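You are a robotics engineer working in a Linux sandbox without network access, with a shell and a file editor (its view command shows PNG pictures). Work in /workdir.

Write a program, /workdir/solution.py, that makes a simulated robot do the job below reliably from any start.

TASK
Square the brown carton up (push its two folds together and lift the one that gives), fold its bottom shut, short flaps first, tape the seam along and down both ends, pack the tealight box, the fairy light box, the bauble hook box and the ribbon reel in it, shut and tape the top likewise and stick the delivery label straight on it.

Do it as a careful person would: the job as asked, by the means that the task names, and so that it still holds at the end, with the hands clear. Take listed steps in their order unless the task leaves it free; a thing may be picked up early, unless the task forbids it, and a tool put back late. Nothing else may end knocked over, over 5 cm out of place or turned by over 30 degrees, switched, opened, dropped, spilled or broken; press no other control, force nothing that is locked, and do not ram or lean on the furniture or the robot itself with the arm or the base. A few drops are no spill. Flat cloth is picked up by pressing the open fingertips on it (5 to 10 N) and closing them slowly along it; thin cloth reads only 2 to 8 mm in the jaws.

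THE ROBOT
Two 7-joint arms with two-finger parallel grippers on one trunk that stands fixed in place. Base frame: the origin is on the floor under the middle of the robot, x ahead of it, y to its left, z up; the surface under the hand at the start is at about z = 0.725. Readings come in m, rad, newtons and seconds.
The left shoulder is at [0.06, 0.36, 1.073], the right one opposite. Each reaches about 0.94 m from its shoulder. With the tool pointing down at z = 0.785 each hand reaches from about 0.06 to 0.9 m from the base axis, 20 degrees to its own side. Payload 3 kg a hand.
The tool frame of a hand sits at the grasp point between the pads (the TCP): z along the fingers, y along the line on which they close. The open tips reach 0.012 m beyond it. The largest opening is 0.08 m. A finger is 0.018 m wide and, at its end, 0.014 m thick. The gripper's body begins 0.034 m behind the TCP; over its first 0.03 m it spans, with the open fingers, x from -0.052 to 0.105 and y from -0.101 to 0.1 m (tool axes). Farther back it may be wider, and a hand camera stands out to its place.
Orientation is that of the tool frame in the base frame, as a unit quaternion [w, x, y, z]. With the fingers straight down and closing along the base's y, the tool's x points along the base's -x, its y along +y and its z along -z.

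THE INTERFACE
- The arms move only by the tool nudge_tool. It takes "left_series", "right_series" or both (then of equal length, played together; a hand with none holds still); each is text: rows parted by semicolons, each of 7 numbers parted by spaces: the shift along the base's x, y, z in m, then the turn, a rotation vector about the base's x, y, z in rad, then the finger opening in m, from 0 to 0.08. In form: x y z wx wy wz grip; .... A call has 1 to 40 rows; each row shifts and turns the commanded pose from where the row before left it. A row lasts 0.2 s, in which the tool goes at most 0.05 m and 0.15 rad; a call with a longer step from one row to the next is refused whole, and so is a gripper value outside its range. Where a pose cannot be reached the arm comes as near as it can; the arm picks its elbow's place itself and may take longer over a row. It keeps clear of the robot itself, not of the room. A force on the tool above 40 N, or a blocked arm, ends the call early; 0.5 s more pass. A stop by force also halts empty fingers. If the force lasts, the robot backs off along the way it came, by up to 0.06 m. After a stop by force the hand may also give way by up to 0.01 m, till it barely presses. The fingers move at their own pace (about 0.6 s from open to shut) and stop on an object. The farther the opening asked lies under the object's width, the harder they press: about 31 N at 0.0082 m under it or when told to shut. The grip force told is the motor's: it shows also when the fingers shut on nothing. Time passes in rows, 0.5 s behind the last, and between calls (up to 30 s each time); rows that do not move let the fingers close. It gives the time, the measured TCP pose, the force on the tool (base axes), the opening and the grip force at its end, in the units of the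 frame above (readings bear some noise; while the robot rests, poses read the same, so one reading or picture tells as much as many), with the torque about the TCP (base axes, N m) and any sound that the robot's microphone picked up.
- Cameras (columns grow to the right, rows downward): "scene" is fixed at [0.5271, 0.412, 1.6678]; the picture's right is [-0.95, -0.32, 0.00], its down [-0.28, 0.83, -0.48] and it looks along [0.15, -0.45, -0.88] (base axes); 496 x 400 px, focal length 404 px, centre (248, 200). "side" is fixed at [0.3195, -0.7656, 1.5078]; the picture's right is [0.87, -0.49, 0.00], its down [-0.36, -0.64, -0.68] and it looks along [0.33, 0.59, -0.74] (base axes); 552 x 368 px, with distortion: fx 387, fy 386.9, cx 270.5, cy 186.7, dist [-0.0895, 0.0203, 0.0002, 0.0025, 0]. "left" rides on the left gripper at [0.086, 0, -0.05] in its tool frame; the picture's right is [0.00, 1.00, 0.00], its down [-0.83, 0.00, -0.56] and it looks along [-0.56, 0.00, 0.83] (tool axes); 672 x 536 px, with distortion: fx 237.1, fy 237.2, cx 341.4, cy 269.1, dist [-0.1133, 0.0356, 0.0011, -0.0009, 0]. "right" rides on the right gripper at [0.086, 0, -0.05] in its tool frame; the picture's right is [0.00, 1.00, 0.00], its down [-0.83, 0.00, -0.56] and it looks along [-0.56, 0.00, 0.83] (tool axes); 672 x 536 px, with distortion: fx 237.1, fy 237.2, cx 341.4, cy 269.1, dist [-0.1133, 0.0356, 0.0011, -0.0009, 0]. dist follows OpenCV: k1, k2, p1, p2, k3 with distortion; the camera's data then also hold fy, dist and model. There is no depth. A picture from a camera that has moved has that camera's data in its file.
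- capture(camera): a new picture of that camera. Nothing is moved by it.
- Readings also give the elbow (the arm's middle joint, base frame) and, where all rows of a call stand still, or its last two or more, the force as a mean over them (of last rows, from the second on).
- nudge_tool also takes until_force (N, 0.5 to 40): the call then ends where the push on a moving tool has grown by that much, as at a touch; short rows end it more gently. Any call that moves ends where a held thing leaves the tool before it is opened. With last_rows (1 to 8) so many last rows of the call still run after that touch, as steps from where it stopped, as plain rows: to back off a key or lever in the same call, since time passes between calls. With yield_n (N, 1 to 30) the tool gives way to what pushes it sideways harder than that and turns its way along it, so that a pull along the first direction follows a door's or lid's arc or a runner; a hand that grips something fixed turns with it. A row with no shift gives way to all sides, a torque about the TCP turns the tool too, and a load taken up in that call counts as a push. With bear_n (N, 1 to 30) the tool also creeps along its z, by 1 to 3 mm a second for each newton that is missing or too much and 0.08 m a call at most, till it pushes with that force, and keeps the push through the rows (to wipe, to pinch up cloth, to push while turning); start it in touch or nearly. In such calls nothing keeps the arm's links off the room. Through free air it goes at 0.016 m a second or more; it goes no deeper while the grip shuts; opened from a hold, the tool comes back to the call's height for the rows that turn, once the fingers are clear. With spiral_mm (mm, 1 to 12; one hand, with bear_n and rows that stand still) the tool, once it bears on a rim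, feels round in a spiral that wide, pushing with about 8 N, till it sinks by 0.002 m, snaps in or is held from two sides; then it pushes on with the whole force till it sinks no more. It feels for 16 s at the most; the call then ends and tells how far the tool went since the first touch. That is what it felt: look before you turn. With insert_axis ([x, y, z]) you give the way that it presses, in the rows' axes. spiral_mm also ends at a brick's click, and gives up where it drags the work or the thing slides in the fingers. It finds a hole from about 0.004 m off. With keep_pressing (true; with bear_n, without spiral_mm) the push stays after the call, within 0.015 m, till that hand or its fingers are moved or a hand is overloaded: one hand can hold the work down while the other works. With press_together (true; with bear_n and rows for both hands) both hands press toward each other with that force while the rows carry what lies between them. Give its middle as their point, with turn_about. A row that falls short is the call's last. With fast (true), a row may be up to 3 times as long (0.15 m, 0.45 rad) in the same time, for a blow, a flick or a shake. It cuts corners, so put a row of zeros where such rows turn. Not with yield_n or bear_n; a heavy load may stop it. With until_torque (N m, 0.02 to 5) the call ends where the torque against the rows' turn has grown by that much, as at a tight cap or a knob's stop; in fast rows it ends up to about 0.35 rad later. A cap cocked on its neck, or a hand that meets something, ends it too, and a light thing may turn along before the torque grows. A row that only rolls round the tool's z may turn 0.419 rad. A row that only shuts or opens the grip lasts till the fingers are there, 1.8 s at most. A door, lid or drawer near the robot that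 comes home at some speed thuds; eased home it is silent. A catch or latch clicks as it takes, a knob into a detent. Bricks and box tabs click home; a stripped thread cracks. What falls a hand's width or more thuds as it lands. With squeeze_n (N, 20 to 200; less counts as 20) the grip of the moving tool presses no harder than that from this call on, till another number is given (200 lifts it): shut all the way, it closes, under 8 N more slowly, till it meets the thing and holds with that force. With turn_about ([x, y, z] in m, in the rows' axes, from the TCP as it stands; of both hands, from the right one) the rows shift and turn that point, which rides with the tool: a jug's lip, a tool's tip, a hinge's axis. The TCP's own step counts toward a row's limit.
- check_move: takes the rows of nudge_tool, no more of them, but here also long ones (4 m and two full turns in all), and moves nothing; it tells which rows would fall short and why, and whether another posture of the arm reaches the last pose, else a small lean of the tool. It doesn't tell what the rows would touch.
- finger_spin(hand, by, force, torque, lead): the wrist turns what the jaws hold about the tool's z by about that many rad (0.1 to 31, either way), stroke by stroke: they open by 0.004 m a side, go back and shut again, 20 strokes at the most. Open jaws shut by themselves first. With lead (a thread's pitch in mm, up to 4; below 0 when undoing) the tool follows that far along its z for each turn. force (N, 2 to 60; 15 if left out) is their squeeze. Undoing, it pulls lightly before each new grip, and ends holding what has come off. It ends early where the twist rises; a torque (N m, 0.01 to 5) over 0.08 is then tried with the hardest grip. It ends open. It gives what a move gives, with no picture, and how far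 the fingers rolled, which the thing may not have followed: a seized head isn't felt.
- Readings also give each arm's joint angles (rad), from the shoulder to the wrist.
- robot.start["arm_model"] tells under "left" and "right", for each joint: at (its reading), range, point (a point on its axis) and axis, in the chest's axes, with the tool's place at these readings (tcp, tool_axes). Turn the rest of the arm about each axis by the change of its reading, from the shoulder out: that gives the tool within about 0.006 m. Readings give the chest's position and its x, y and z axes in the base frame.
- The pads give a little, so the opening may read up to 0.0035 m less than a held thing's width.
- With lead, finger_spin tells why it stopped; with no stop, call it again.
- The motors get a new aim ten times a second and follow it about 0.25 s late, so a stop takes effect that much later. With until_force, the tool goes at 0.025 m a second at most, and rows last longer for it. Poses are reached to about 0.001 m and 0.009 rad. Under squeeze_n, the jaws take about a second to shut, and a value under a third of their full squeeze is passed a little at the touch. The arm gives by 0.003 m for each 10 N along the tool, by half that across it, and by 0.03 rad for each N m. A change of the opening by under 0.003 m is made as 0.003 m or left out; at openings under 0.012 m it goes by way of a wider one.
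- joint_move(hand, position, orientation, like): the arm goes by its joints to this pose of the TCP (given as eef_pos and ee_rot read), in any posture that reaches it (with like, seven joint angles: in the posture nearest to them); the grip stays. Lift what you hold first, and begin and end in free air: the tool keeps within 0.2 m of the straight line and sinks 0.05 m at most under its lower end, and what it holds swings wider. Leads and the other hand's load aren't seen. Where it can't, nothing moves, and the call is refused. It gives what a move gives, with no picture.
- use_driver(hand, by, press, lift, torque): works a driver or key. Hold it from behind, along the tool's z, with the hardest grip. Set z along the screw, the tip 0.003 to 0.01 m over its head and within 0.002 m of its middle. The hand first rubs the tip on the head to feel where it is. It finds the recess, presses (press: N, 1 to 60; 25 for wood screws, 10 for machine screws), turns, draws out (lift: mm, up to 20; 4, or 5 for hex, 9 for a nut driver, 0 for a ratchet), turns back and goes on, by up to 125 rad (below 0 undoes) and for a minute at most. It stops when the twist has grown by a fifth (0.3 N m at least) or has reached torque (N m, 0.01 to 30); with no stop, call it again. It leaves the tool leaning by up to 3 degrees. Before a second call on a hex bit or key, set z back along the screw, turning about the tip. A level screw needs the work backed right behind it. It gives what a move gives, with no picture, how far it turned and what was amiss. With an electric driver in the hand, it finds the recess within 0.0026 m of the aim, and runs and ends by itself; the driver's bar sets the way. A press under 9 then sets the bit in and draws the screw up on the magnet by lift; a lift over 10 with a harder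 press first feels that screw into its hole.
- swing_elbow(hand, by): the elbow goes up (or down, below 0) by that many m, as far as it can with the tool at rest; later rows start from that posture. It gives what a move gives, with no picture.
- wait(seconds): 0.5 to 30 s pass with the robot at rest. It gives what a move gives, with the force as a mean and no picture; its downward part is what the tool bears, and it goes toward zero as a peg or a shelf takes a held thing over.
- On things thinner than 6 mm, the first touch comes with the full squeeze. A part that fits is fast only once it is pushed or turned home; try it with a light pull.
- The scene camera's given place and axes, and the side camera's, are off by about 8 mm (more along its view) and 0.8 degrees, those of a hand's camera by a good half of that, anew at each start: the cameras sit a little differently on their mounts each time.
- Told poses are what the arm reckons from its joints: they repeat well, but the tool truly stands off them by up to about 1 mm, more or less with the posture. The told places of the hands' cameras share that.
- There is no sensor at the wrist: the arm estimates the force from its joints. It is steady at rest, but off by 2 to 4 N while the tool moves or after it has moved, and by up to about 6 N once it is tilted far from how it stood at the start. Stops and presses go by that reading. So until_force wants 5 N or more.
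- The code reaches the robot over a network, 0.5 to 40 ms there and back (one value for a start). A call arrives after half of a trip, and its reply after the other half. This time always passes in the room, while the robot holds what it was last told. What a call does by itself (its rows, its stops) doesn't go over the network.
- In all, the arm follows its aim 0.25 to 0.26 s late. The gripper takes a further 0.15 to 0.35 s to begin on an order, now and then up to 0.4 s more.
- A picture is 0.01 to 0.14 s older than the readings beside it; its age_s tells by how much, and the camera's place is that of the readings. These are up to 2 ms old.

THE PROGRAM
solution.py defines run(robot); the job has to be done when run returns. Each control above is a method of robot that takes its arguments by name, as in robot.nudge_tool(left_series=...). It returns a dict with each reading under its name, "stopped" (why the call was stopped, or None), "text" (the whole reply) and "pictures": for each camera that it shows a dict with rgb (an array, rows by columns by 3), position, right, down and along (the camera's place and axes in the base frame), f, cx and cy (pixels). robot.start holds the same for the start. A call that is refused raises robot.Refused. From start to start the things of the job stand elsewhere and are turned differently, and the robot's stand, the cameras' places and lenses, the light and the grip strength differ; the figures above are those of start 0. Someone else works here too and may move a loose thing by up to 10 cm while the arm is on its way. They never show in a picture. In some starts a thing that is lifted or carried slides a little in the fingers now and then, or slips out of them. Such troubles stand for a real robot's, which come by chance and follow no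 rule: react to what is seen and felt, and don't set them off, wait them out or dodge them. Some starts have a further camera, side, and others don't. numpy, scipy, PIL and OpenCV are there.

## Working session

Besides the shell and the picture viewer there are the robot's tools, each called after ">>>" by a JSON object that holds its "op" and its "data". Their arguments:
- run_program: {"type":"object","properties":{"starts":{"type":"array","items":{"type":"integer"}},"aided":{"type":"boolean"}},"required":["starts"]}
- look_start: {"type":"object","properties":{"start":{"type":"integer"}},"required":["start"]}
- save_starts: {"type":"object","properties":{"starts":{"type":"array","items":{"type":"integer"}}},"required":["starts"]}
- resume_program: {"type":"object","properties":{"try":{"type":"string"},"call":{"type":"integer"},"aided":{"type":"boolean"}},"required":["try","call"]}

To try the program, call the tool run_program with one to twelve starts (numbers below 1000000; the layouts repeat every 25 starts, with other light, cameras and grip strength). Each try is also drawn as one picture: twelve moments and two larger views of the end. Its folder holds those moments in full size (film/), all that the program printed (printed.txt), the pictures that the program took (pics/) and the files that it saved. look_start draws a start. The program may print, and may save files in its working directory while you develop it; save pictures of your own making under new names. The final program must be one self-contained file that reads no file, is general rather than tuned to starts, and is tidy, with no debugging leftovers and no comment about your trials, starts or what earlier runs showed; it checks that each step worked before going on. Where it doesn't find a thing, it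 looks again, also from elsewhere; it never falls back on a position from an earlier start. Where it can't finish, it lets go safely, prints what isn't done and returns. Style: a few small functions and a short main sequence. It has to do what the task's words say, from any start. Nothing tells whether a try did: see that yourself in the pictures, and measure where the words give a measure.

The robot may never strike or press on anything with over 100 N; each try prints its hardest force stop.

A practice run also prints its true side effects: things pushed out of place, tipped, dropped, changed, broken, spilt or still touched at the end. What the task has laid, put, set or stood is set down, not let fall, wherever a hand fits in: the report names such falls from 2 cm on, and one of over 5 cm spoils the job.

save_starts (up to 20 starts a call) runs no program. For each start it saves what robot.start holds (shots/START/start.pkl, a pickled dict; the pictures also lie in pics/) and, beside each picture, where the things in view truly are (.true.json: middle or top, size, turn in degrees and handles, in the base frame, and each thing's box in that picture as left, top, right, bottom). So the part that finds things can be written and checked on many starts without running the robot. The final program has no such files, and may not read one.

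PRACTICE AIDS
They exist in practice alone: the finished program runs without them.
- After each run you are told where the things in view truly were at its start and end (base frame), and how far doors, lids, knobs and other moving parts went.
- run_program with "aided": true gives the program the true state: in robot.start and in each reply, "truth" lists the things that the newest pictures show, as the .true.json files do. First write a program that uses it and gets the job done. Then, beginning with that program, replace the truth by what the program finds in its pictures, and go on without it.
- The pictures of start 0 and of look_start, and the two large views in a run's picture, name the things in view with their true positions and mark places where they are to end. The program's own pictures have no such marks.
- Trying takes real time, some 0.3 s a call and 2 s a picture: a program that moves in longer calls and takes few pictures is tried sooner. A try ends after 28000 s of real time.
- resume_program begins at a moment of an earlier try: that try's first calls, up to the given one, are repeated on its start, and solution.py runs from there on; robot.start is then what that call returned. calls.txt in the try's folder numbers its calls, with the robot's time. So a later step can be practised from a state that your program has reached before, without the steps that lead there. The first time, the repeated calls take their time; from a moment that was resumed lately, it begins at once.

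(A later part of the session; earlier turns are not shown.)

```bash
cd /workdir; sed -n 260,640p src/4_steps.py
```

```text
    arms.move(spot, **both(clasp, [first], [0], [hold]), step=0.005)
    print('   clasp', lean, hold, arms.force('left'), arms.force('right')) #D
    require(arms.force('left')[1] - arms.force('right')[1] > 4, 'the hands did not meet the carton')
    arms.move(**both(swing, np.linspace(0, 1, 17)), step=0.02)
    print('   turned', arms.force('left'), arms.force('right'), arms.heard); arms.heard = '' #D
    arms.move(WORK, **both(clasp, [last + 0.015 * Z], [90], [hold]), step=0.02)
    arms.move(WORK, **both(clasp, [last - 0.0005 * Z] * 2, [90, 90], [hold, 0.015]), step=0.005)
    arms.move(WORK, **both(clasp, [last + 0.03 * Z], [90], [0.07]))
    check_turn(bench)


def stand(bench, stance):
    square_up(bench)
    while bench.stance < stance:
        roll_over(bench)
    require(bench.stance == stance, 'the carton has turned too far')


# ---------------------------------------------------------------- flaps

def rim(bench):
    """The height of the long flaps' creases."""
    return MIDDLE[bench.stance] + HEIGHT / 2


def on_flap(bench, out, angle, radius, R, grip, inside=False):
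    """The fingertips against a flap that stands at the angle (0 upright, 90 shut), so far from its crease."""
    is_long = abs(out[1])
    crease = out * (WIDTH if is_long else LENGTH) / 2 + (rim(bench) - (0 if is_long else STEP)) * Z
    face = (out * cos(angle) + Z * sin(angle)) * (-1 if inside else 1)
    along = Z * cos(angle) - out * sin(angle)
    bulk = FINGER * abs(face @ R[:, 0]) + (0.012 + grip / 2) * abs(face @ R[:, 1])
    if not inside:
        overhang = max(0, face @ R[:, 2]) / max(0.3, -along @ R[:, 2]) if angle < 0 else 0
        bulk += CARD / 2 + (FLAP - radius) * overhang
    return tip(crease + radius * along + bulk * face, R, grip)


def from_side(side, lean):
    return aim(-90 * side, lean, 90 * side)


def from_end(side, angle=0):
    """The left hand works the near short flap and the right hand the far one, leaning back where that is far out."""
    return aim(0, 33, 180) if side > 0 else aim(180, np.interp(angle, (-60, -15), (12, 0)), 180)


def expect_flaps(bench, flaps, angles):
    bench.form = bench.form.copy()
    bench.form[flaps] = angles


def sweep(bench, pose_of, first, last, back, hold, wide=0):
    """Both hands swing a pair of flaps, so that their pushes cancel, and hold them until the creases have set."""
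    arms = bench.arms
    start = {hand: shifted(pose_of(s, first), -s * wide * X) for hand, s in SIDE.items()}
    spot = approach(bench, 'carton', **{hand: shifted(pose, 0.1 * Z) for hand, pose in start.items()})
    arms.move(spot, **{hand: [pose] for hand, pose in start.items()}, step=0.03)
    arms.move(spot, **both(pose_of, np.linspace(first, last, 18)), step=0.012)
    print('   swept', arms.force('left'), arms.force('right')) #D
    arms.wait(hold)
    arms.move(spot, **both(pose_of, np.linspace(last, back, 6)[1:]), step=0.02)
    arms.move(**{hand: [shifted(arms.goal[hand], vec(0, y * s, 0.09)) for y in (0, 0.09)] for hand, s in SIDE.items()})


def spread_long_flaps(bench):
    def push(side, angle):
        radius, lean = np.interp(angle, (-100, -60, 0), (0.047, 0.051, 0.066)), np.interp(angle, (-35, 9), (14, 23))
        return on_flap(bench, side * Y, angle, radius, from_side(side, lean), 0.04, True)

    if bench.form[LONG].max() > -30:
        sweep(bench, push, 9, -100, -35, 3)
        expect_flaps(bench, LONG, SPLAYED[LONG])


def spread_short_flaps(bench):
    def push(side, angle):
        R = aim(0, np.interp(angle, (-50, 0), (22, 33)), 180) if side > 0 else from_end(side)
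        return on_flap(bench, -side * X, angle, np.interp(angle, (-85, 0), (0.05, 0.066)), R, 0, True)

    if bench.form[SHORT].max() > -25:
        sweep(bench, push, 12, -85, -25, 5)
        expect_flaps(bench, SHORT, SPLAYED[SHORT])


def open_flaps(bench):
    """Bend the top flaps outward, out of the packing hand's way."""
    spread_long_flaps(bench)
    spread_short_flaps(bench)
    inspect_carton(bench)


def fold_short_flaps(bench):
    def push(side, angle):
        return on_flap(bench, -side * X, angle, np.interp(angle, (20, 115), (0.058, 0.045)), from_end(side, angle), 0)

    splayed = bench.form[SHORT].min() < -12
    sweep(bench, push, -58 if splayed else -15, 108, 35, 15, 0.025 * splayed)
    expect_flaps(bench, SHORT, 62)
    inspect_carton(bench)


def fold_long_flaps(bench):
    """The right hand keeps both short flaps down until the left has folded a long one over them."""
    arms = bench.arms

    def push(side, angle, lean=45):
        return on_flap(bench, side * Y, angle, np.interp(angle, (30, 90), (0.059, 0.045)), from_side(side, lean), 0.05)

    def beside(side):
        return [shifted(push(side, -62), vec(0, 0.05 * side, 0.06)), shifted(push(side, -62), vec(0, 0.02 * side, -0.004))]

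    hold = tip((0, -0.045, rim(bench) - 0.002), aim(90), 0.08)
    spot = approach(bench, 'carton', left=shifted(beside(1)[0], 0.06 * Z), right=shifted(hold, 0.12 * Z))
    arms.move(spot, right=[shifted(hold, 0.055 * Z)], left=beside(1))
    arms.move(spot, right=[hold], step=0.01)
    print('   hold', arms.force('right')) #D
    arms.move(spot, left=[push(1, angle) for angle in range(-62, 59, 6)], step=0.01)
    arms.move(spot, right=[shifted(hold, 0.1 * Z), shifted(beside(-1)[0], 0.06 * Z), *beside(-1)])
    arms.move(spot, left=[push(1, angle, np.interp(angle, (58, 90), (45, 8))) for angle in range(62, 91, 4)], step=0.01)
    arms.shift('left', -0.004 * Z, step=0.003)
    print('   A down', arms.force('left')) #D
    arms.move(spot, right=[push(-1, angle) for angle in range(-62, 95, 6)], step=0.01)
    arms.wait(8)
    arms.move(spot, **both(lambda s, angle: push(s, angle, 8 if s > 0 else 45), range(90, 19, -10)), step=0.012)
    arms.move(**{hand: [shifted(arms.goal[hand], vec(0, 0.06 * s, 0.08))] for hand, s in SIDE.items()})
    expect_flaps(bench, slice(1, 5), (89, 89, 48, 48))
    inspect_carton(bench)


def shut_flaps(bench):
    """Short flaps first; the long ones are spread beforehand, as the hands need their room."""
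    if bench.form[SHORT].min() < 40:
        spread_long_flaps(bench)
        fold_short_flaps(bench)
    if bench.form[LONG].min() < 25:
        fold_long_flaps(bench)


# ---------------------------------------------------------------- tape

# The hand leans back until the handle's tail all but rests against it, so that the nose cannot droop.
GUN_GRASP = Pose(HANDLE, aim(0, 20, 180), 0.05)
NOSE = GUN_GRASP.R.T @ (ROLLER - HANDLE)     # the roller in the tool frame


def with_gun(point, tilt, press=0):
    """The pose that has the gun's roller at the point, its nose swung from straight down toward the robot.

    The gun gives in the grip, so turning the hand further presses the roller on a wall without moving it.
    """
    R = rot(Y, tilt) @ aim(-90, 90, -90) @ DOWN @ GUN_GRASP.R
    return Pose(np.asarray(point, float) - R @ NOSE, rot(Y, press) @ R, None)


def gun_way(start, end, *via, step=0.04, lag=1.0):
    """Poses, one for each row, that turn the gun evenly while its roller goes by way of the points, with a lag above 1 late."""
    points = np.array([start.p + start.R @ NOSE, *via, end.p + end.R @ NOSE])
    lengths = np.r_[0, np.linalg.norm(np.diff(points, axis=0), axis=1).cumsum()]
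    count = int(np.ceil(max(lag * lengths[-1] / step, Rotation.from_matrix(end.R @ start.R.T).magnitude() / 0.11)))
    return [pose._replace(p=vec(*(np.interp(length, lengths, axis) for axis in points.T)) - pose.R @ NOSE)
            for length, pose in zip(lengths[-1] * np.linspace(0, 1, count + 1)[1:] ** lag, between('right', start, end, count))]


def room_at_gun(bench, spot):
    return hand_gap('right', placed(spot, GUN_GRASP), bench.points('tape gun'))


def take_gun(bench):
    arms = bench.arms
    spot = close_in(bench, 'tape gun', 'right', shifted(GUN_GRASP._replace(R=DOWN), 0.14 * Z), shifted(GUN_GRASP, 0.06 * Z))
    require(room_at_gun(bench, spot) > -0.002, 'there is no room for the hand at the tape gun')
    arms.move(spot, right=[shifted(GUN_GRASP, 0.01 * Z)], step=0.03)
    arms.move(spot, right=[GUN_GRASP], step=0.004)
    print('   at gun', arms.force('right'), off(arms)) #D
    arms.hold('right', 'tape gun', GUN_GRASP, 200)
    arms.shift('right', 0.03 * Z, step=0.015)
    print('   gun', arms.width('right'), arms.readings['right_finger_force'], off(arms)) #D
    require(0.018 < arms.width('right') < 0.026, 'the tape gun is not well in the hand')


def put_gun_back(bench):
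    """Carry the gun to its place the short way, over the carton if that is between."""
    arms, spot, start = bench.arms, bench.spot['carton'], bench.arms.goal['right']
    x, y, z = seen_from(spot, start.p + start.R @ NOSE)
    level = max(z, bench.points_of('carton')[:, 2].max() + 0.045)
    via = at(spot, [(x, y, level), (max(x, -0.02), -0.18, level)]) if y > -0.18 else ()
    above = shifted(GUN_GRASP._replace(R=aim(0, 10, 180)), 0.13 * Z)
    arms.move(right=gun_way(start, placed(bench.home, above), *via), step=0.049, turn=30)
    arms.move(bench.home, right=[shifted(GUN_GRASP, 0.025 * Z)], step=0.03)
    arms.move(bench.home, right=[shifted(GUN_GRASP, 0.0005 * Z)], step=0.006)
    print('   gun back', arms.width('right'), arms.force('right'), off(arms), arms.heard); arms.heard = '' #D
    arms.let_go('right', 0.05)
    arms.shift('right', 0.15 * Z)
    bench.spot['tape gun'] = bench.home
    bench.look('tape gun', 'right')


def press_flaps(bench):
    """Hold both long flaps down at their near end, with a fingertip of the left hand on each."""
    def press(angle):
        radius = np.interp(angle, (35, 90), (0.058, 0.05))
        half = WIDTH / 2 - radius * sin(angle) + CARD / 2 * cos(angle)
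        return tip((-0.058, 0, rim(bench) + radius * cos(angle) + CARD / 2 * sin(angle)), aim(0, 12, 180), min(0.08, 2 * half))

    spot = approach(bench, 'carton', left=shifted(press(35), 0.07 * Z))
    bench.arms.move(spot, left=[press(35)])
    bench.arms.move(spot, left=[press(angle) for angle in range(40, 91, 5)], step=0.006)
    bench.arms.shift('left', -0.01 * Z, step=0.003)
    print('   pressed', bench.arms.force('left')) #D


def run_tape(bench):
    """Up the far wall, along the seam and down the near wall, while the left hand holds the flaps shut."""
    arms, spot = bench.arms, bench.spot['carton']
    top, end = rim(bench) + CARD / 2, LENGTH / 2 + CARD

    def roll(*keys, first=(), press=0):
        """Each key is the roller's x, its height over the top, the gun's tilt and the roller's step in a row."""
        way = [arms.goal['right'], *first]
        for x, z, tilt, step in keys:
            way += gun_way(way[-1], placed(spot, with_gun((x, 0, top + z), tilt, press)), step=step)
        arms.move(right=way[1:], step=0.049, turn=30)
        print('   roll', np.round(keys[-1], 3), round(press, 1), len(way), arms.force('right'), arms.readings['right_moment'][1], arms.width('right'), off(arms)[1], np.round(arms.readings['right_joint angles'], 2), arms.heard); arms.heard = '' #D

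    def roll_on_wall(side, tilt, press, *depths):
        """Press harder wherever the tape is not heard to come off the roll."""
        for depth in depths:
            key = (side * (end + ROLLER_RADIUS), -depth, tilt, 0.0045)
            roll(key, press=side * press)
            while not arms.hears('rip') and press < 12:
                press += 1.3
                roll(key, press=side * press)

    beside = gun_way(arms.goal['right'], placed(spot, with_gun((end + 0.035, -0.12, top - 0.04), -5)), at(spot, (end + 0.04, -0.26, top - 0.04)), lag=1.5)
    roll((end + 0.032, -0.047, 3, 0.04), (end + 0.018, -0.047, 4, 0.008), first=beside)
    roll_on_wall(1, 3, 4, 0.046, 0.028, 0.01)
    roll((end + 0.002, 0.004, 6, 0.004), (end + 0.002, 0.021, 6, 0.003), (end - 0.009, 0.021, -2, 0.003),
         (end - 0.012, 0.009, -4, 0.002), (end - 0.04, 0.008, -4, 0.004))
    steady = tip((0.02, 0.054, top - 0.006), from_side(1, 25), 0.07)
    arms.shift('left', 0.06 * Z)
    arms.move(spot, left=[tip((-0.05, 0.22, top + 0.09), aim(0, 12, 180)), shifted(steady, vec(0, 0.15, 0.08)),
                          shifted(steady, 0.06 * Z), shifted(steady, 0.018 * Z)])
    arms.move(spot, left=[steady], step=0.004)
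    print('   steady', arms.force('left')) #D
    roll((0, 0.0075, -6, 0.008), (0.008 - end, 0.0075, -6, 0.008))
    roll((-end, 0.012, -6, 0.004), (-end - 0.006, 0.013, -30, 0.002), (-end - 0.015, 0.007, -62, 0.002), (-end - 0.015, -0.012, -62, 0.004))
    roll_on_wall(-1, -62, 5, 0.013, 0.029, 0.045)
    roll((-end - 0.005, -0.042, -42, 0.002), (-end - 0.009, -0.044, -30, 0.0007))
    roll((-end - 0.045, -0.044, -30, 0.009))
    expect_flaps(bench, slice(1, 5), 90)
    put_gun_back(bench)
    arms.shift('left', 0.1 * Z)


def is_taped(bench):
    """Whether the flaps lie shut and the tape is seen all along the seam and on both end walls."""
    if bench.form[LONG].min() < 75:
        return False
    arms, top, end = bench.arms, rim(bench) + CARD / 2, LENGTH / 2 + CARD
    spot = inspect_carton(bench)
    views = [bench.view(hand) for hand in SIDE]
    for hand, pose in (('left', tip((-0.2, 0, top + 0.05), aim(0))), ('right', tip((0.17, 0, top + 0.05), aim(180, 12, 180)))):
        back = arms.goal[hand]
        arms.travel(spot, top + 0.12, **{hand: pose})
        views.append(bench.view(hand))
        arms.travel(height=top + 0.12, **{hand: back})
    stretches = [(views, (-0.1, 0, top), (0.1, 0, top)), (views[2:3], (-end, 0, top - 0.012), (-end, 0, top - 0.034)),
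                 (views[3:], (end, 0, top - 0.012), (end, 0, top - 0.034))]
    shares = [np.any([view.shows_tape(at(spot, np.linspace(first, last, 20)), rot(Z, spot[2]) @ Y) for view in views], axis=0).mean()
              for views, first, last in stretches]
    print('   taped', np.round(shares, 2), [int(v.shows_tape(at(spot, np.linspace((x, 0, top - 0.0105), (x, 0, top - 0.0795), 70)), rot(Z, spot[2]) @ Y).sum()) + 10 for v, x in zip(views[2:], (-end, end))]) #D
    return min(shares) > 0.85


def tape(bench):
    if not is_taped(bench):
        tidy_up(bench)
        shut_flaps(bench)
        park(bench, 'right')
        press_flaps(bench)
        take_gun(bench)
        run_tape(bench)
        require(is_taped(bench), 'the tape does not cover the seam and both ends')


# ---------------------------------------------------------------- goods

# Where each good goes: how far from its middle it is held and with what lean it is picked up;
# then the fingertips in the carton, the lean about the jaws' line and the lean along the carton.
Slot = namedtuple('Slot', 'offset pick_lean point lean tilt')
SLOTS = {'tealight box': Slot(0.03, 8, (0.024, -0.026, TABLE + 0.055), 22, 16),
         'fairy light box': Slot(0.025, 3, (-0.027, -0.024, TABLE + 0.056), 22, -16),
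         'bauble hook box': Slot(0.008, 3, (0.002, 0.025, TABLE + 0.062), 3, 0),
         'ribbon reel': Slot(0, 20, (0.002, -0.037, TABLE + 0.066), 20, 0)}
Grasp = namedtuple('Grasp', 'hand pose width')


def grasp_on(size, hand, turn, lean, tilt=0, skew=0, offset=0, depth=0.011):
    """A pinch on the top of a good, in its own frame; a positive lean raises the hand camera."""
    length, width, height = size
    width = length if turn % 180 == 90 else width
    R = rot(Z, turn + skew) @ rot(X, tilt) @ aim(0, lean)
    point = rot(Z, turn) @ vec(-offset, 0, TABLE + height - depth)
    return Grasp(hand, tip(point, R, min(0.08, width + 0.026 + abs(skew) / 2000)), width)


def turns_for(size, quarters):
    length, width, _ = size
    return range(0, 360, 20 if length == width else 90 if quarters and length < 0.07 else 180)


def packing_grasps(bench, name):
    size, slot = bench.size(name), SLOTS[name]
    return [grasp_on(size, 'left', turn, slot.pick_lean, offset=slot.offset) for turn in turns_for(size, False)]


def carrying_grasps(size):
    """All kinds of grasp, the plainest first."""
    length, width, height = size
    slants = [(0, 0)] if length == width else [(0, 0), (0, 15), (0, -15), (12, 0), (-12, 0), *itertools.product((12, -12), (15, -15))]
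    return [grasp_on(size, hand, turn, lean, tilt, skew, depth=min(height / 2, height - 0.016))
            for hand in SIDE for tilt, skew in slants for lean in (0, -12, -22, -28, 15, 25, 35, 45, 55)
            for turn in turns_for(size, True) if skew == 0 or turn % 180 == 0]


def fingertips_at(hand, point):
    """Ways to bring the shut fingertips to a point, from all sides."""
    return [Grasp(hand, tip(point, aim(toward + turn, lean, toward), 0), 0)
            for lean in (10, 25, 38, 48, 56) for toward in range(0, 360, 15) for turn in (180, 0)]


def lead_in(grasp):
    """The way by which the hand comes and goes: from above to a pinch, along the fingers to a touch."""
    back = Z if grasp.width else -grasp.pose.R[:, 2]
    return [shifted(grasp.pose, offset) for offset in (0.08 * back + 0.05 * Z, 0.08 * back, 0.04 * back, 0 * Z)]


def feasible(grasps, spot, others):
    """Those of the grasps on a thing at the spot that are within reach and have room, with that room."""
    for grasp in grasps:
        hand, pose = grasp.hand, placed(spot, grasp.pose)
        twist = swing_and_twist(hand, pose.R)[3] * SIDE[hand]
        slack = 0.8 - np.linalg.norm(wrist(hand, pose)[1])
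        if slack > 0 and -215 < twist < 95:
            room = min(hand_gap(hand, placed(spot, stop), others) for stop in lead_in(grasp))
            if room > 0.002:
                yield grasp, min(room, 0.012, 0.002 + 0.3 * slack)


def backdrop(bench, name, spot):
    """Points on whatever may stand behind the thing."""
    back = max(0.9, at(spot, bench.shape(name)[0])[..., 0].max()) + 0.02
    return cloud([slab(vec(back, spot[1] - 0.2, TABLE), 0.4 * Y, vec(0.1, 0, 0.25), 0.001 * X)], 0.02)


def packing_scene(bench, name):
    """Points on what will stand round the good when its turn comes."""
    others = bench.points('carton', name, *list(GOODS)[:list(GOODS).index(name)])
    return np.concatenate([others, at(WORK, cloud(carton_shape(UPRIGHT, SPLAYED)))])


def choose_grasp(bench, name, grasps, *avoid):
    """The roomiest of the grasps that the arm reaches, if any."""
    spot = bench.spot[name]
    options = feasible(grasps, spot, np.concatenate([bench.points(name), backdrop(bench, name, spot), *avoid]))
    for grasp, _ in sorted(options, key=lambda option: -option[1])[:40]:
        first, *way = [placed(spot, pose) for pose in lead_in(grasp)]
        if bench.arms.reaches(grasp.hand, bench.arms.route(grasp.hand, first, 0.98) + way):
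            return grasp
    return None


def pick(bench, name, grasp):
    arms, hand = bench.arms, grasp.hand
    spot = close_in(bench, name, hand, shifted(grasp.pose, 0.1 * Z), shifted(grasp.pose, 0.025 * Z))
    arms.move(spot, **{hand: [grasp.pose]}, step=0.013)
    arms.hold(hand, name, grasp.pose, 25)
    arms.shift(hand, 0.05 * Z, step=0.025)
    print('   picked', name, arms.width(hand), grasp.width) #D
    require(abs(arms.width(hand) - grasp.width) < 0.013, f'the {name} is not well in the hand')
```

View /tmp/a.png

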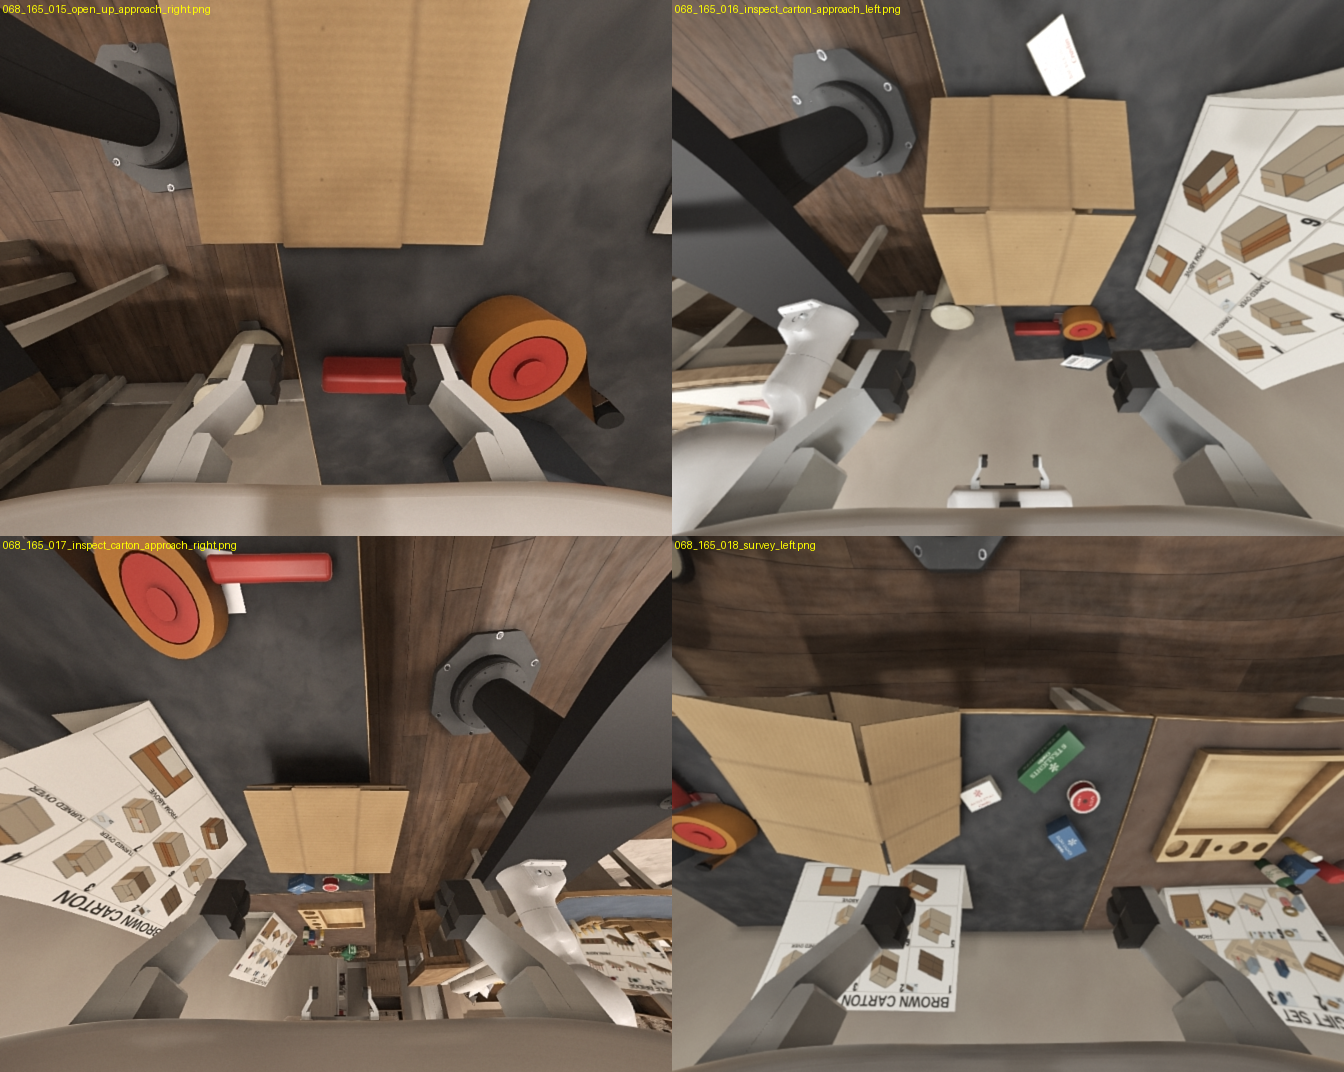

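View /workdir/runs/068_start165/film/04_126s.png

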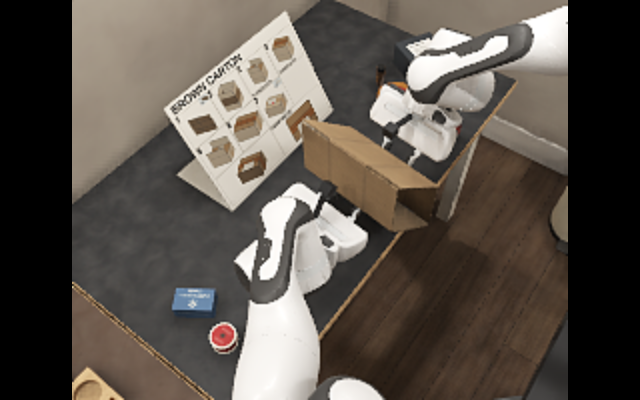

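```bash
cd /workdir; cat src/1_core.py src/6_dev.py src/5_main.py mk.sh
```

```text
"""Square a flat carton up, tape its bottom, pack four goods in it, tape its top and label it.

Lengths are in metres and angles in degrees. A spot is (x, y, yaw) on the table; the steps give their
poses in the frame of the spot at which the hand cameras have just seen the thing.
"""
import itertools
from collections import namedtuple
from contextlib import suppress

import cv2
import numpy as np
from scipy.spatial.transform import Rotation

X, Y, Z = np.eye(3)
DOWN = np.diag([-1.0, 1.0, -1.0])
SIDE = {'left': 1, 'right': -1}
TABLE = 0.725
TIP = 0.012                      # fingertips beyond the grasp point
FINGER = 0.009                   # half the width of a finger
SHOULDER = np.array([0.06, 0.36, 1.073])
WORK = np.array([0.646, -0.14, -7.0])    # where both hands reach all round the carton
EASY_POSTURE = [0, 0, 0, 2.1, 0, 1, 0]

Pose = namedtuple('Pose', 'p R grip')


class Trouble(Exception):
    """A move or a step did not go as planned."""


def require(condition, complaint):
    if not condition:
        raise Trouble(complaint)


# ---------------------------------------------------------------- geometry

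def vec(*values):
    return np.array(values, float)


def sin(angle):
    return np.sin(np.radians(angle))


def cos(angle):
    return np.cos(np.radians(angle))


def rot(axis, angle):
    return cv2.Rodrigues(np.radians(angle) * np.asarray(axis, float))[0]


def wrap(angle, period=360):
    return (angle + period / 2) % period - period / 2


def aim(yaw, lean=0, toward=0):
    """Fingers down and turned by yaw, the wrist leaning toward the given compass direction."""
    return rot(rot(Z, toward) @ Y, lean) @ rot(Z, yaw) @ DOWN


def tip(point, R, grip=None):
    """The pose that has its fingertips at the point."""
    return Pose(np.asarray(point, float) - TIP * R[:, 2], R, grip)


def shifted(pose, by, grip=None):
    return Pose(pose.p + by, pose.R, pose.grip if grip is None else grip)


def at(spot, points):
    """Points given in the frame of a spot, in the base frame."""
    return np.asarray(points) @ rot(Z, spot[2]).T + vec(spot[0], spot[1], 0)


def seen_from(spot, points):
    """Points given in the base frame, in the frame of a spot."""
    return (np.asarray(points) - vec(spot[0], spot[1], 0)) @ rot(Z, spot[2])


def placed(spot, pose):
    return Pose(at(spot, pose.p), rot(Z, spot[2]) @ pose.R, pose.grip)


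def apart(spot, other):
    """How far two spots differ, a turn counting as its arc at 0.1 m."""
    return np.hypot(*(spot[:2] - other[:2])) + 0.1 * abs(np.radians(wrap(spot[2] - other[2])))


def swing_and_twist(hand, R):
    """Split an orientation into a lean from straight down and a roll within the wrist's range."""
    axis = np.cross(-Z, R[:, 2])
    lean = np.degrees(np.arctan2(np.linalg.norm(axis), -R[2, 2]))
    swing = axis * lean / max(np.linalg.norm(axis), 1e-9)
    rest = rot(swing, -1) @ R @ DOWN
    middle = SIDE[hand] * (-60 + 0.75 * lean)
    return np.r_[swing, middle + wrap(np.degrees(np.arctan2(rest[1, 0], rest[0, 0])) - middle)]


def between(hand, start, end, count):
    """Evenly spaced poses from start to end that never roll the wrist past its stop."""
    first, last = swing_and_twist(hand, start.R), swing_and_twist(hand, end.R)
    for share in np.linspace(0, 1, count + 1)[1:]:
        turn = first + share * (last - first)
        yield Pose(start.p + share * (end.p - start.p), rot(turn[:3], 1) @ aim(turn[3]), end.grip)


# ---------------------------------------------------------------- moving

class Arms:
    """Plays lists of poses on one arm or on both together."""

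    def __init__(self, robot):
        self.robot = robot
        self.readings = robot.start
        self.held = {}           # for a hand: what it holds, and its pose in that thing's frame
        self.lost = set()        # what has slipped from a hand
        self.heard = '' #D
        self.goal = {hand: self.pose(hand)._replace(grip=0.08) for hand in SIDE}

    def pose(self, hand):
        w, x, y, z = self.readings[hand + '_ee_rot']
        return Pose(np.array(self.readings[hand + '_eef_pos']), Rotation.from_quat([x, y, z, w]).as_matrix(), None)

    def force(self, hand):
        return np.array(self.readings[hand + '_ft_force'])

    def width(self, hand):
        return self.readings[hand + '_width']

    def hears(self, sound):
        return any(line.startswith('heard') and sound in line for line in self.readings['text'].split('\n'))

    def note(self, reply):
        self.readings = reply
        self.heard += ' '.join(line for line in reply['text'].split('\n') if 'heard' in line) #D

    def wait(self, seconds):
        self.note(self.robot.wait(seconds=seconds))

    def paths(self, ways, step, turn):
        """Cut the ways into rows of the same number, from the present goals on; a hand that holds a thing stays shut."""
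        paths = {hand: [self.goal[hand]] for hand in ways}
        for ends in itertools.zip_longest(*ways.values()):
            legs, count = {}, 1
            for hand, end in zip(ways, ends):
                start = paths[hand][-1]
                end = end or start
                if end.grip is None or hand in self.held:
                    end = end._replace(grip=start.grip)
                change = swing_and_twist(hand, end.R) - swing_and_twist(hand, start.R)
                angle = np.linalg.norm(change[:3]) + abs(change[3])
                count = max(count, np.linalg.norm(end.p - start.p) / step, angle / turn)
                legs[hand] = (start, end)
            for hand, leg in legs.items():
                paths[hand] += between(hand, *leg, int(np.ceil(count - 1e-6)))
        return paths

    @staticmethod
    def series(paths):
        def row(a, b):
            turn = Rotation.from_matrix(b.R @ a.R.T).as_rotvec()
            return ' '.join(f'{value:.6f}' for value in (*(b.p.round(4) - a.p.round(4)), *turn, np.clip(b.grip, 0, 0.08)))
        return {hand + '_series': '; '.join(map(row, path, path[1:])) for hand, path in paths.items()}

    def move(self, spot=(0, 0, 0), left=(), right=(), step=0.045, turn=8, **options):
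        """Follow the poses, given in the frame of the spot. Returns whether a touch ended the move."""
        ways = {hand: [placed(spot, pose) for pose in way] for hand, way in zip(SIDE, (left, right)) if way}
        paths = self.paths(ways, step, turn)
        for first in range(0, len(next(iter(paths.values()))) - 1, 40):
            part = {hand: path[first:first + 41] for hand, path in paths.items()}
            self.note(self.robot.nudge_tool(**self.series(part), **options))
            reply = self.readings
            fault = reply['stopped'] or next((l for l in reply['text'].split('\n') if 'out of reach' in l), None)
            for hand, path in part.items():
                strayed = fault or 'bear_n' in options
                self.goal[hand] = self.pose(hand)._replace(grip=path[-1].grip) if strayed else path[-1]
            require(self.still_holds('left the tool' in (fault or '')), 'a thing has slipped from the hand')
            if fault and 'until_force' in options and 'as much as was asked' in fault:
                return True
            require(not fault, fault)
        return False

    def shift(self, hand, by, grip=None, **options):
        return self.move(**{hand: [shifted(self.goal[hand], by, grip)]}, **options)

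    def hold(self, hand, name, grasp, squeeze):
        self.shift(hand, 0 * Z, 0, squeeze_n=squeeze)
        self.held[hand] = (name, grasp)

    def let_go(self, hand, opening):
        self.held.pop(hand, None)
        self.shift(hand, 0 * Z, opening)

    def still_holds(self, slipped=False):
        """Forget what is no longer between the fingers; returns whether all is."""
        empty = [hand for hand, (name, _) in self.held.items() if slipped or name != 'label' and self.width(hand) < 0.012]
        self.lost.update(self.held.pop(hand)[0] for hand in empty)
        return not empty

    def route(self, hand, end, height):
        """Up to the height, across, and down to the end."""
        start = self.goal[hand]
        return [shifted(start, max(0, height - start.p[2]) * Z), shifted(end, max(0, height - end.p[2]) * Z), end]

    def travel(self, spot=(0, 0, 0), height=1.06, turn=8, **ends):
        self.move(turn=turn, **{hand: self.route(hand, placed(spot, end), height) for hand, end in ends.items()})
        self.settle(*ends)

    def settle(self, *hands):
        """Take over the measured pose of hands in free air, so that the rows' small errors do not add up."""
        for hand in hands:
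            self.goal[hand] = self.pose(hand)._replace(grip=self.goal[hand].grip)

    def tangled(self, hand, limit=1.6):
        """Whether the shoulder has flipped into its mirrored posture, in which the elbow gets in the way."""
        angles = self.readings[hand + '_joint angles']
        return max(abs(angles[0]), abs(angles[2]), abs(angles[4])) > limit

    def untangle(self, hand, pose):
        """Go by the joints to the pose, in the plain posture."""
        x, y, z, w = Rotation.from_matrix(pose.R).as_quat()
        self.note(self.robot.joint_move(hand=hand, position=list(map(float, pose.p)), like=EASY_POSTURE,
                                        orientation=list(map(float, (w, x, y, z)))))
        self.settle(hand)

    def reaches(self, hand, way):
        paths = self.paths({hand: way}, step=0.25, turn=30)
        return 'every row is in reach' in self.robot.check_move(**self.series(paths))['text']




import base64, pickle, traceback, builtins
RESUME = None
STOP = None
class Counting:
    def __init__(s, robot): s.robot, s.n, s.start, s.Refused, s.bench, s.k = robot, 0, robot.start, robot.Refused, None, 0
    def __getattr__(s, k):
        def f(**a):
            s.n += 1; r = getattr(s.robot, k)(**a)
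            if k == 'capture':
                b = s.bench; s.k += 1; tag = '_'.join([f.name for f in traceback.extract_stack() if f.filename == __file__ and f.name not in ('f', 'view', 'look', 'run', 'attempt', '<listcomp>')][-2:])
                pickle.dump({'pics': {a['camera']: dict(r['pictures'][a['camera']])}, 'truth': {t['name']: t for t in r.get('truth') or []}, 'tag': tag, 'call': s.n, 'state': state(b),
                             'readings': {k: v for k, v in b.arms.readings.items() if k.startswith(('left_', 'right_'))}}, open(f'look{s.k:03d}_{tag}.pkl', 'wb'))
            return r
        return f

def off(arms):
    m, g = arms.pose('right'), arms.goal['right']
    return (1000 * (m.p - g.p)).round(1), (1000 * (m.p + m.R @ NOSE - g.p - g.R @ NOSE)).round(1)

def state(b):
    d = {n: v for n, v in b.__dict__.items() if n not in ('robot', 'arms')}
    d['lie'] = dict(b.lie); d['lost'] = set(b.arms.lost); d['held'] = {h: (n, tuple(g)) for h, (n, g) in b.arms.held.items()}; return d

def print(*a):
    line = ' '.join(map(str, a))
    with open('log.txt', 'a') as f: f.write(line + '\n')
    if line.startswith(('Trouble', 'Not done')): builtins.print(line[:110])

def run(robot):
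    np.set_printoptions(suppress=True, linewidth=200)
    robot = Counting(robot); first = 0
    if RESUME and 'left_eef_pos' not in robot.start: robot.start = robot.wait(seconds=0.5)
    bench = robot.bench = Bench(robot)
    if RESUME:
        sts = [pickle.loads(base64.b64decode(r)) for r in RESUME]
        st = min(sts, key=lambda st: sum(np.linalg.norm(st['goal'][h][0] - robot.start[h + '_eef_pos']) for h in SIDE) + abs(st['time'] - robot.start['time']))
        bench.arms.held = {h: (n, Pose(*g)) for h, (n, g) in st.pop('held').items()}; first = st.pop('index'); robot.n += st.pop('calls'); st.pop('time')
        bench.arms.lost = st.pop('lost', set())
        if not isinstance(st['lie'], dict): st['lie'] = {**bench.lie, 'tape gun': st['lie']}
        bench.arms.goal = {h: Pose(*g) for h, g in st.pop('goal').items()}; bench.__dict__.update(st); bench.arms.settle(*SIDE)
        if bench.home is None: bench.home = bench.spot.get('tape gun')
    for k, (title, f, *a) in list(enumerate(JOB))[first:STOP]:
        pickle.dump(dict(state(bench), index=k, calls=robot.n, time=bench.arms.readings['time'], goal={h: tuple(g) for h, g in bench.arms.goal.items()}), open(f'stage{k:02d}.pkl', 'wb'))
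        print(f'== {k} {title} call {robot.n} t={bench.arms.readings["time"]}')
        if not attempt(bench, f, *a):
            with suppress(Trouble, robot.Refused): withdraw(bench)
            print('Not done', title); return
    print(f'== end call {robot.n} t={bench.arms.readings["time"]}')
# ---------------------------------------------------------------- the job

TRIES = 10
JOB = [('find the things', survey),
       ('square the carton up', square_up),
       ('stand it bottom up', stand, BOTTOM_UP),
       ('fold the bottom shut', shut_flaps),
       ('tape the bottom', tape),
       ('put the tape gun down', tidy_up),
       ('stand the carton upright', stand, UPRIGHT),
       ('open the top', open_flaps),
       *[(f'pack the {name}', pack, name) for name in GOODS],
       ('fold the top shut', shut_flaps),
       ('tape the top', tape),
       ('stick the label on', stick_label),
       ('put the tape gun back', tidy_up)]


def back_off(arms, hand):
    """Take the hand off whatever it touches and raise it; with the wrist flipped over, it can only rise leaning back."""
    pose, angles = arms.goal[hand], arms.readings[hand + '_joint angles']
    if hand not in arms.held:
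        arms.let_go(hand, max(pose.grip, 0.01))
        if abs(angles[4]) > 2.5 and angles[5] < 0:
            arms.move(**{hand: [Pose(vec(*pose.p[:2], 1.06), aim(swing_and_twist(hand, pose.R)[3], 55, 180), None)]})
        else:
            arms.shift(hand, -0.04 * pose.R[:, 2], step=0.02)
    arms.shift(hand, max(0, 1.06 - arms.goal[hand].p[2]) * Z, step=0.03)


def withdraw(bench):
    """Back the hands off, put down a good or the gun that they still hold, and park them."""
    arms = bench.arms
    arms.wait(1)
    arms.settle(*SIDE)
    arms.still_holds()
    for hand in SIDE:
        if arms.goal[hand].p[2] < 1.06:
            with suppress(Trouble):
                back_off(arms, hand)
    for hand, (name, grasp) in list(arms.held.items()):
        park(bench, *SIDE.keys() - {hand})
        if name in GOODS:
            set_down(bench, hand, bench.spot[name])
        elif name == 'tape gun':
            (put_gun_back if grasp is GUN_GRASP else lay_gun)(bench)
    park(bench, *SIDE)


def attempt(bench, step, *arguments):
    """Do a step, starting it afresh from a new survey after any trouble. Returns whether it got done."""
    for count in range(TRIES):
        try:
            if count:
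                withdraw(bench)
                survey(bench)
            for hand in SIDE:
                if bench.arms.tangled(hand):
                    park(bench, hand)
            step(bench, *arguments)
            return True
        except (Trouble, ValueError, bench.robot.Refused) as trouble:
            print(f'Trouble: {trouble}')
            print('  ', [f'{t.name}:{t.lineno}' for t in __import__('traceback').extract_tb(trouble.__traceback__)], bench.arms.readings['time']) #D
    return False


def run(robot):
    bench = Bench(robot)
    for index, (title, step, *arguments) in enumerate(JOB):
        if not attempt(bench, step, *arguments):
            with suppress(Trouble, robot.Refused):
                withdraw(bench)
            print('Not done:', '; '.join(title for title, *_ in JOB[index:]))
            return
        print('Done:', title)


#!/bin/bash
# mk.sh final | dev [run:stage,run:stage...|- [stop]]
cd /workdir
if [ "$1" = final ]; then cat src/[1-5]_*.py | grep -v '#D$' | python3 -c "import sys; print(sys.stdin.read().rstrip())" > solution.py; else cat src/[1-6]_*.py > solution.py; fi
python3 - "$@" <<'P'
import sys,base64,pickle,glob
a=sys.argv[1:]; s=open('/workdir/solution.py').read()
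if len(a)>1 and a[1]!='-':
    L=[]
    for item in a[1].split(','):
        r,k=item.split(':'); r=r.replace('_','_start')
        f=glob.glob(f'/workdir/runs/{r}{"" if "_" in r else "*"}/stage{int(k):02d}.pkl')[0]; b=open(f,'rb').read(); L.append(base64.b64encode(b)); print('resume',f.split('/')[-2],'call',pickle.loads(b)['calls'])
    s=s.replace('RESUME = None','RESUME = '+repr(L))
if len(a)>2: s=s.replace('STOP = None','STOP = '+a[2])
open('/workdir/solution.py','w').write(s)
P
python3 -m py_compile solution.py && wc -l solution.py
```

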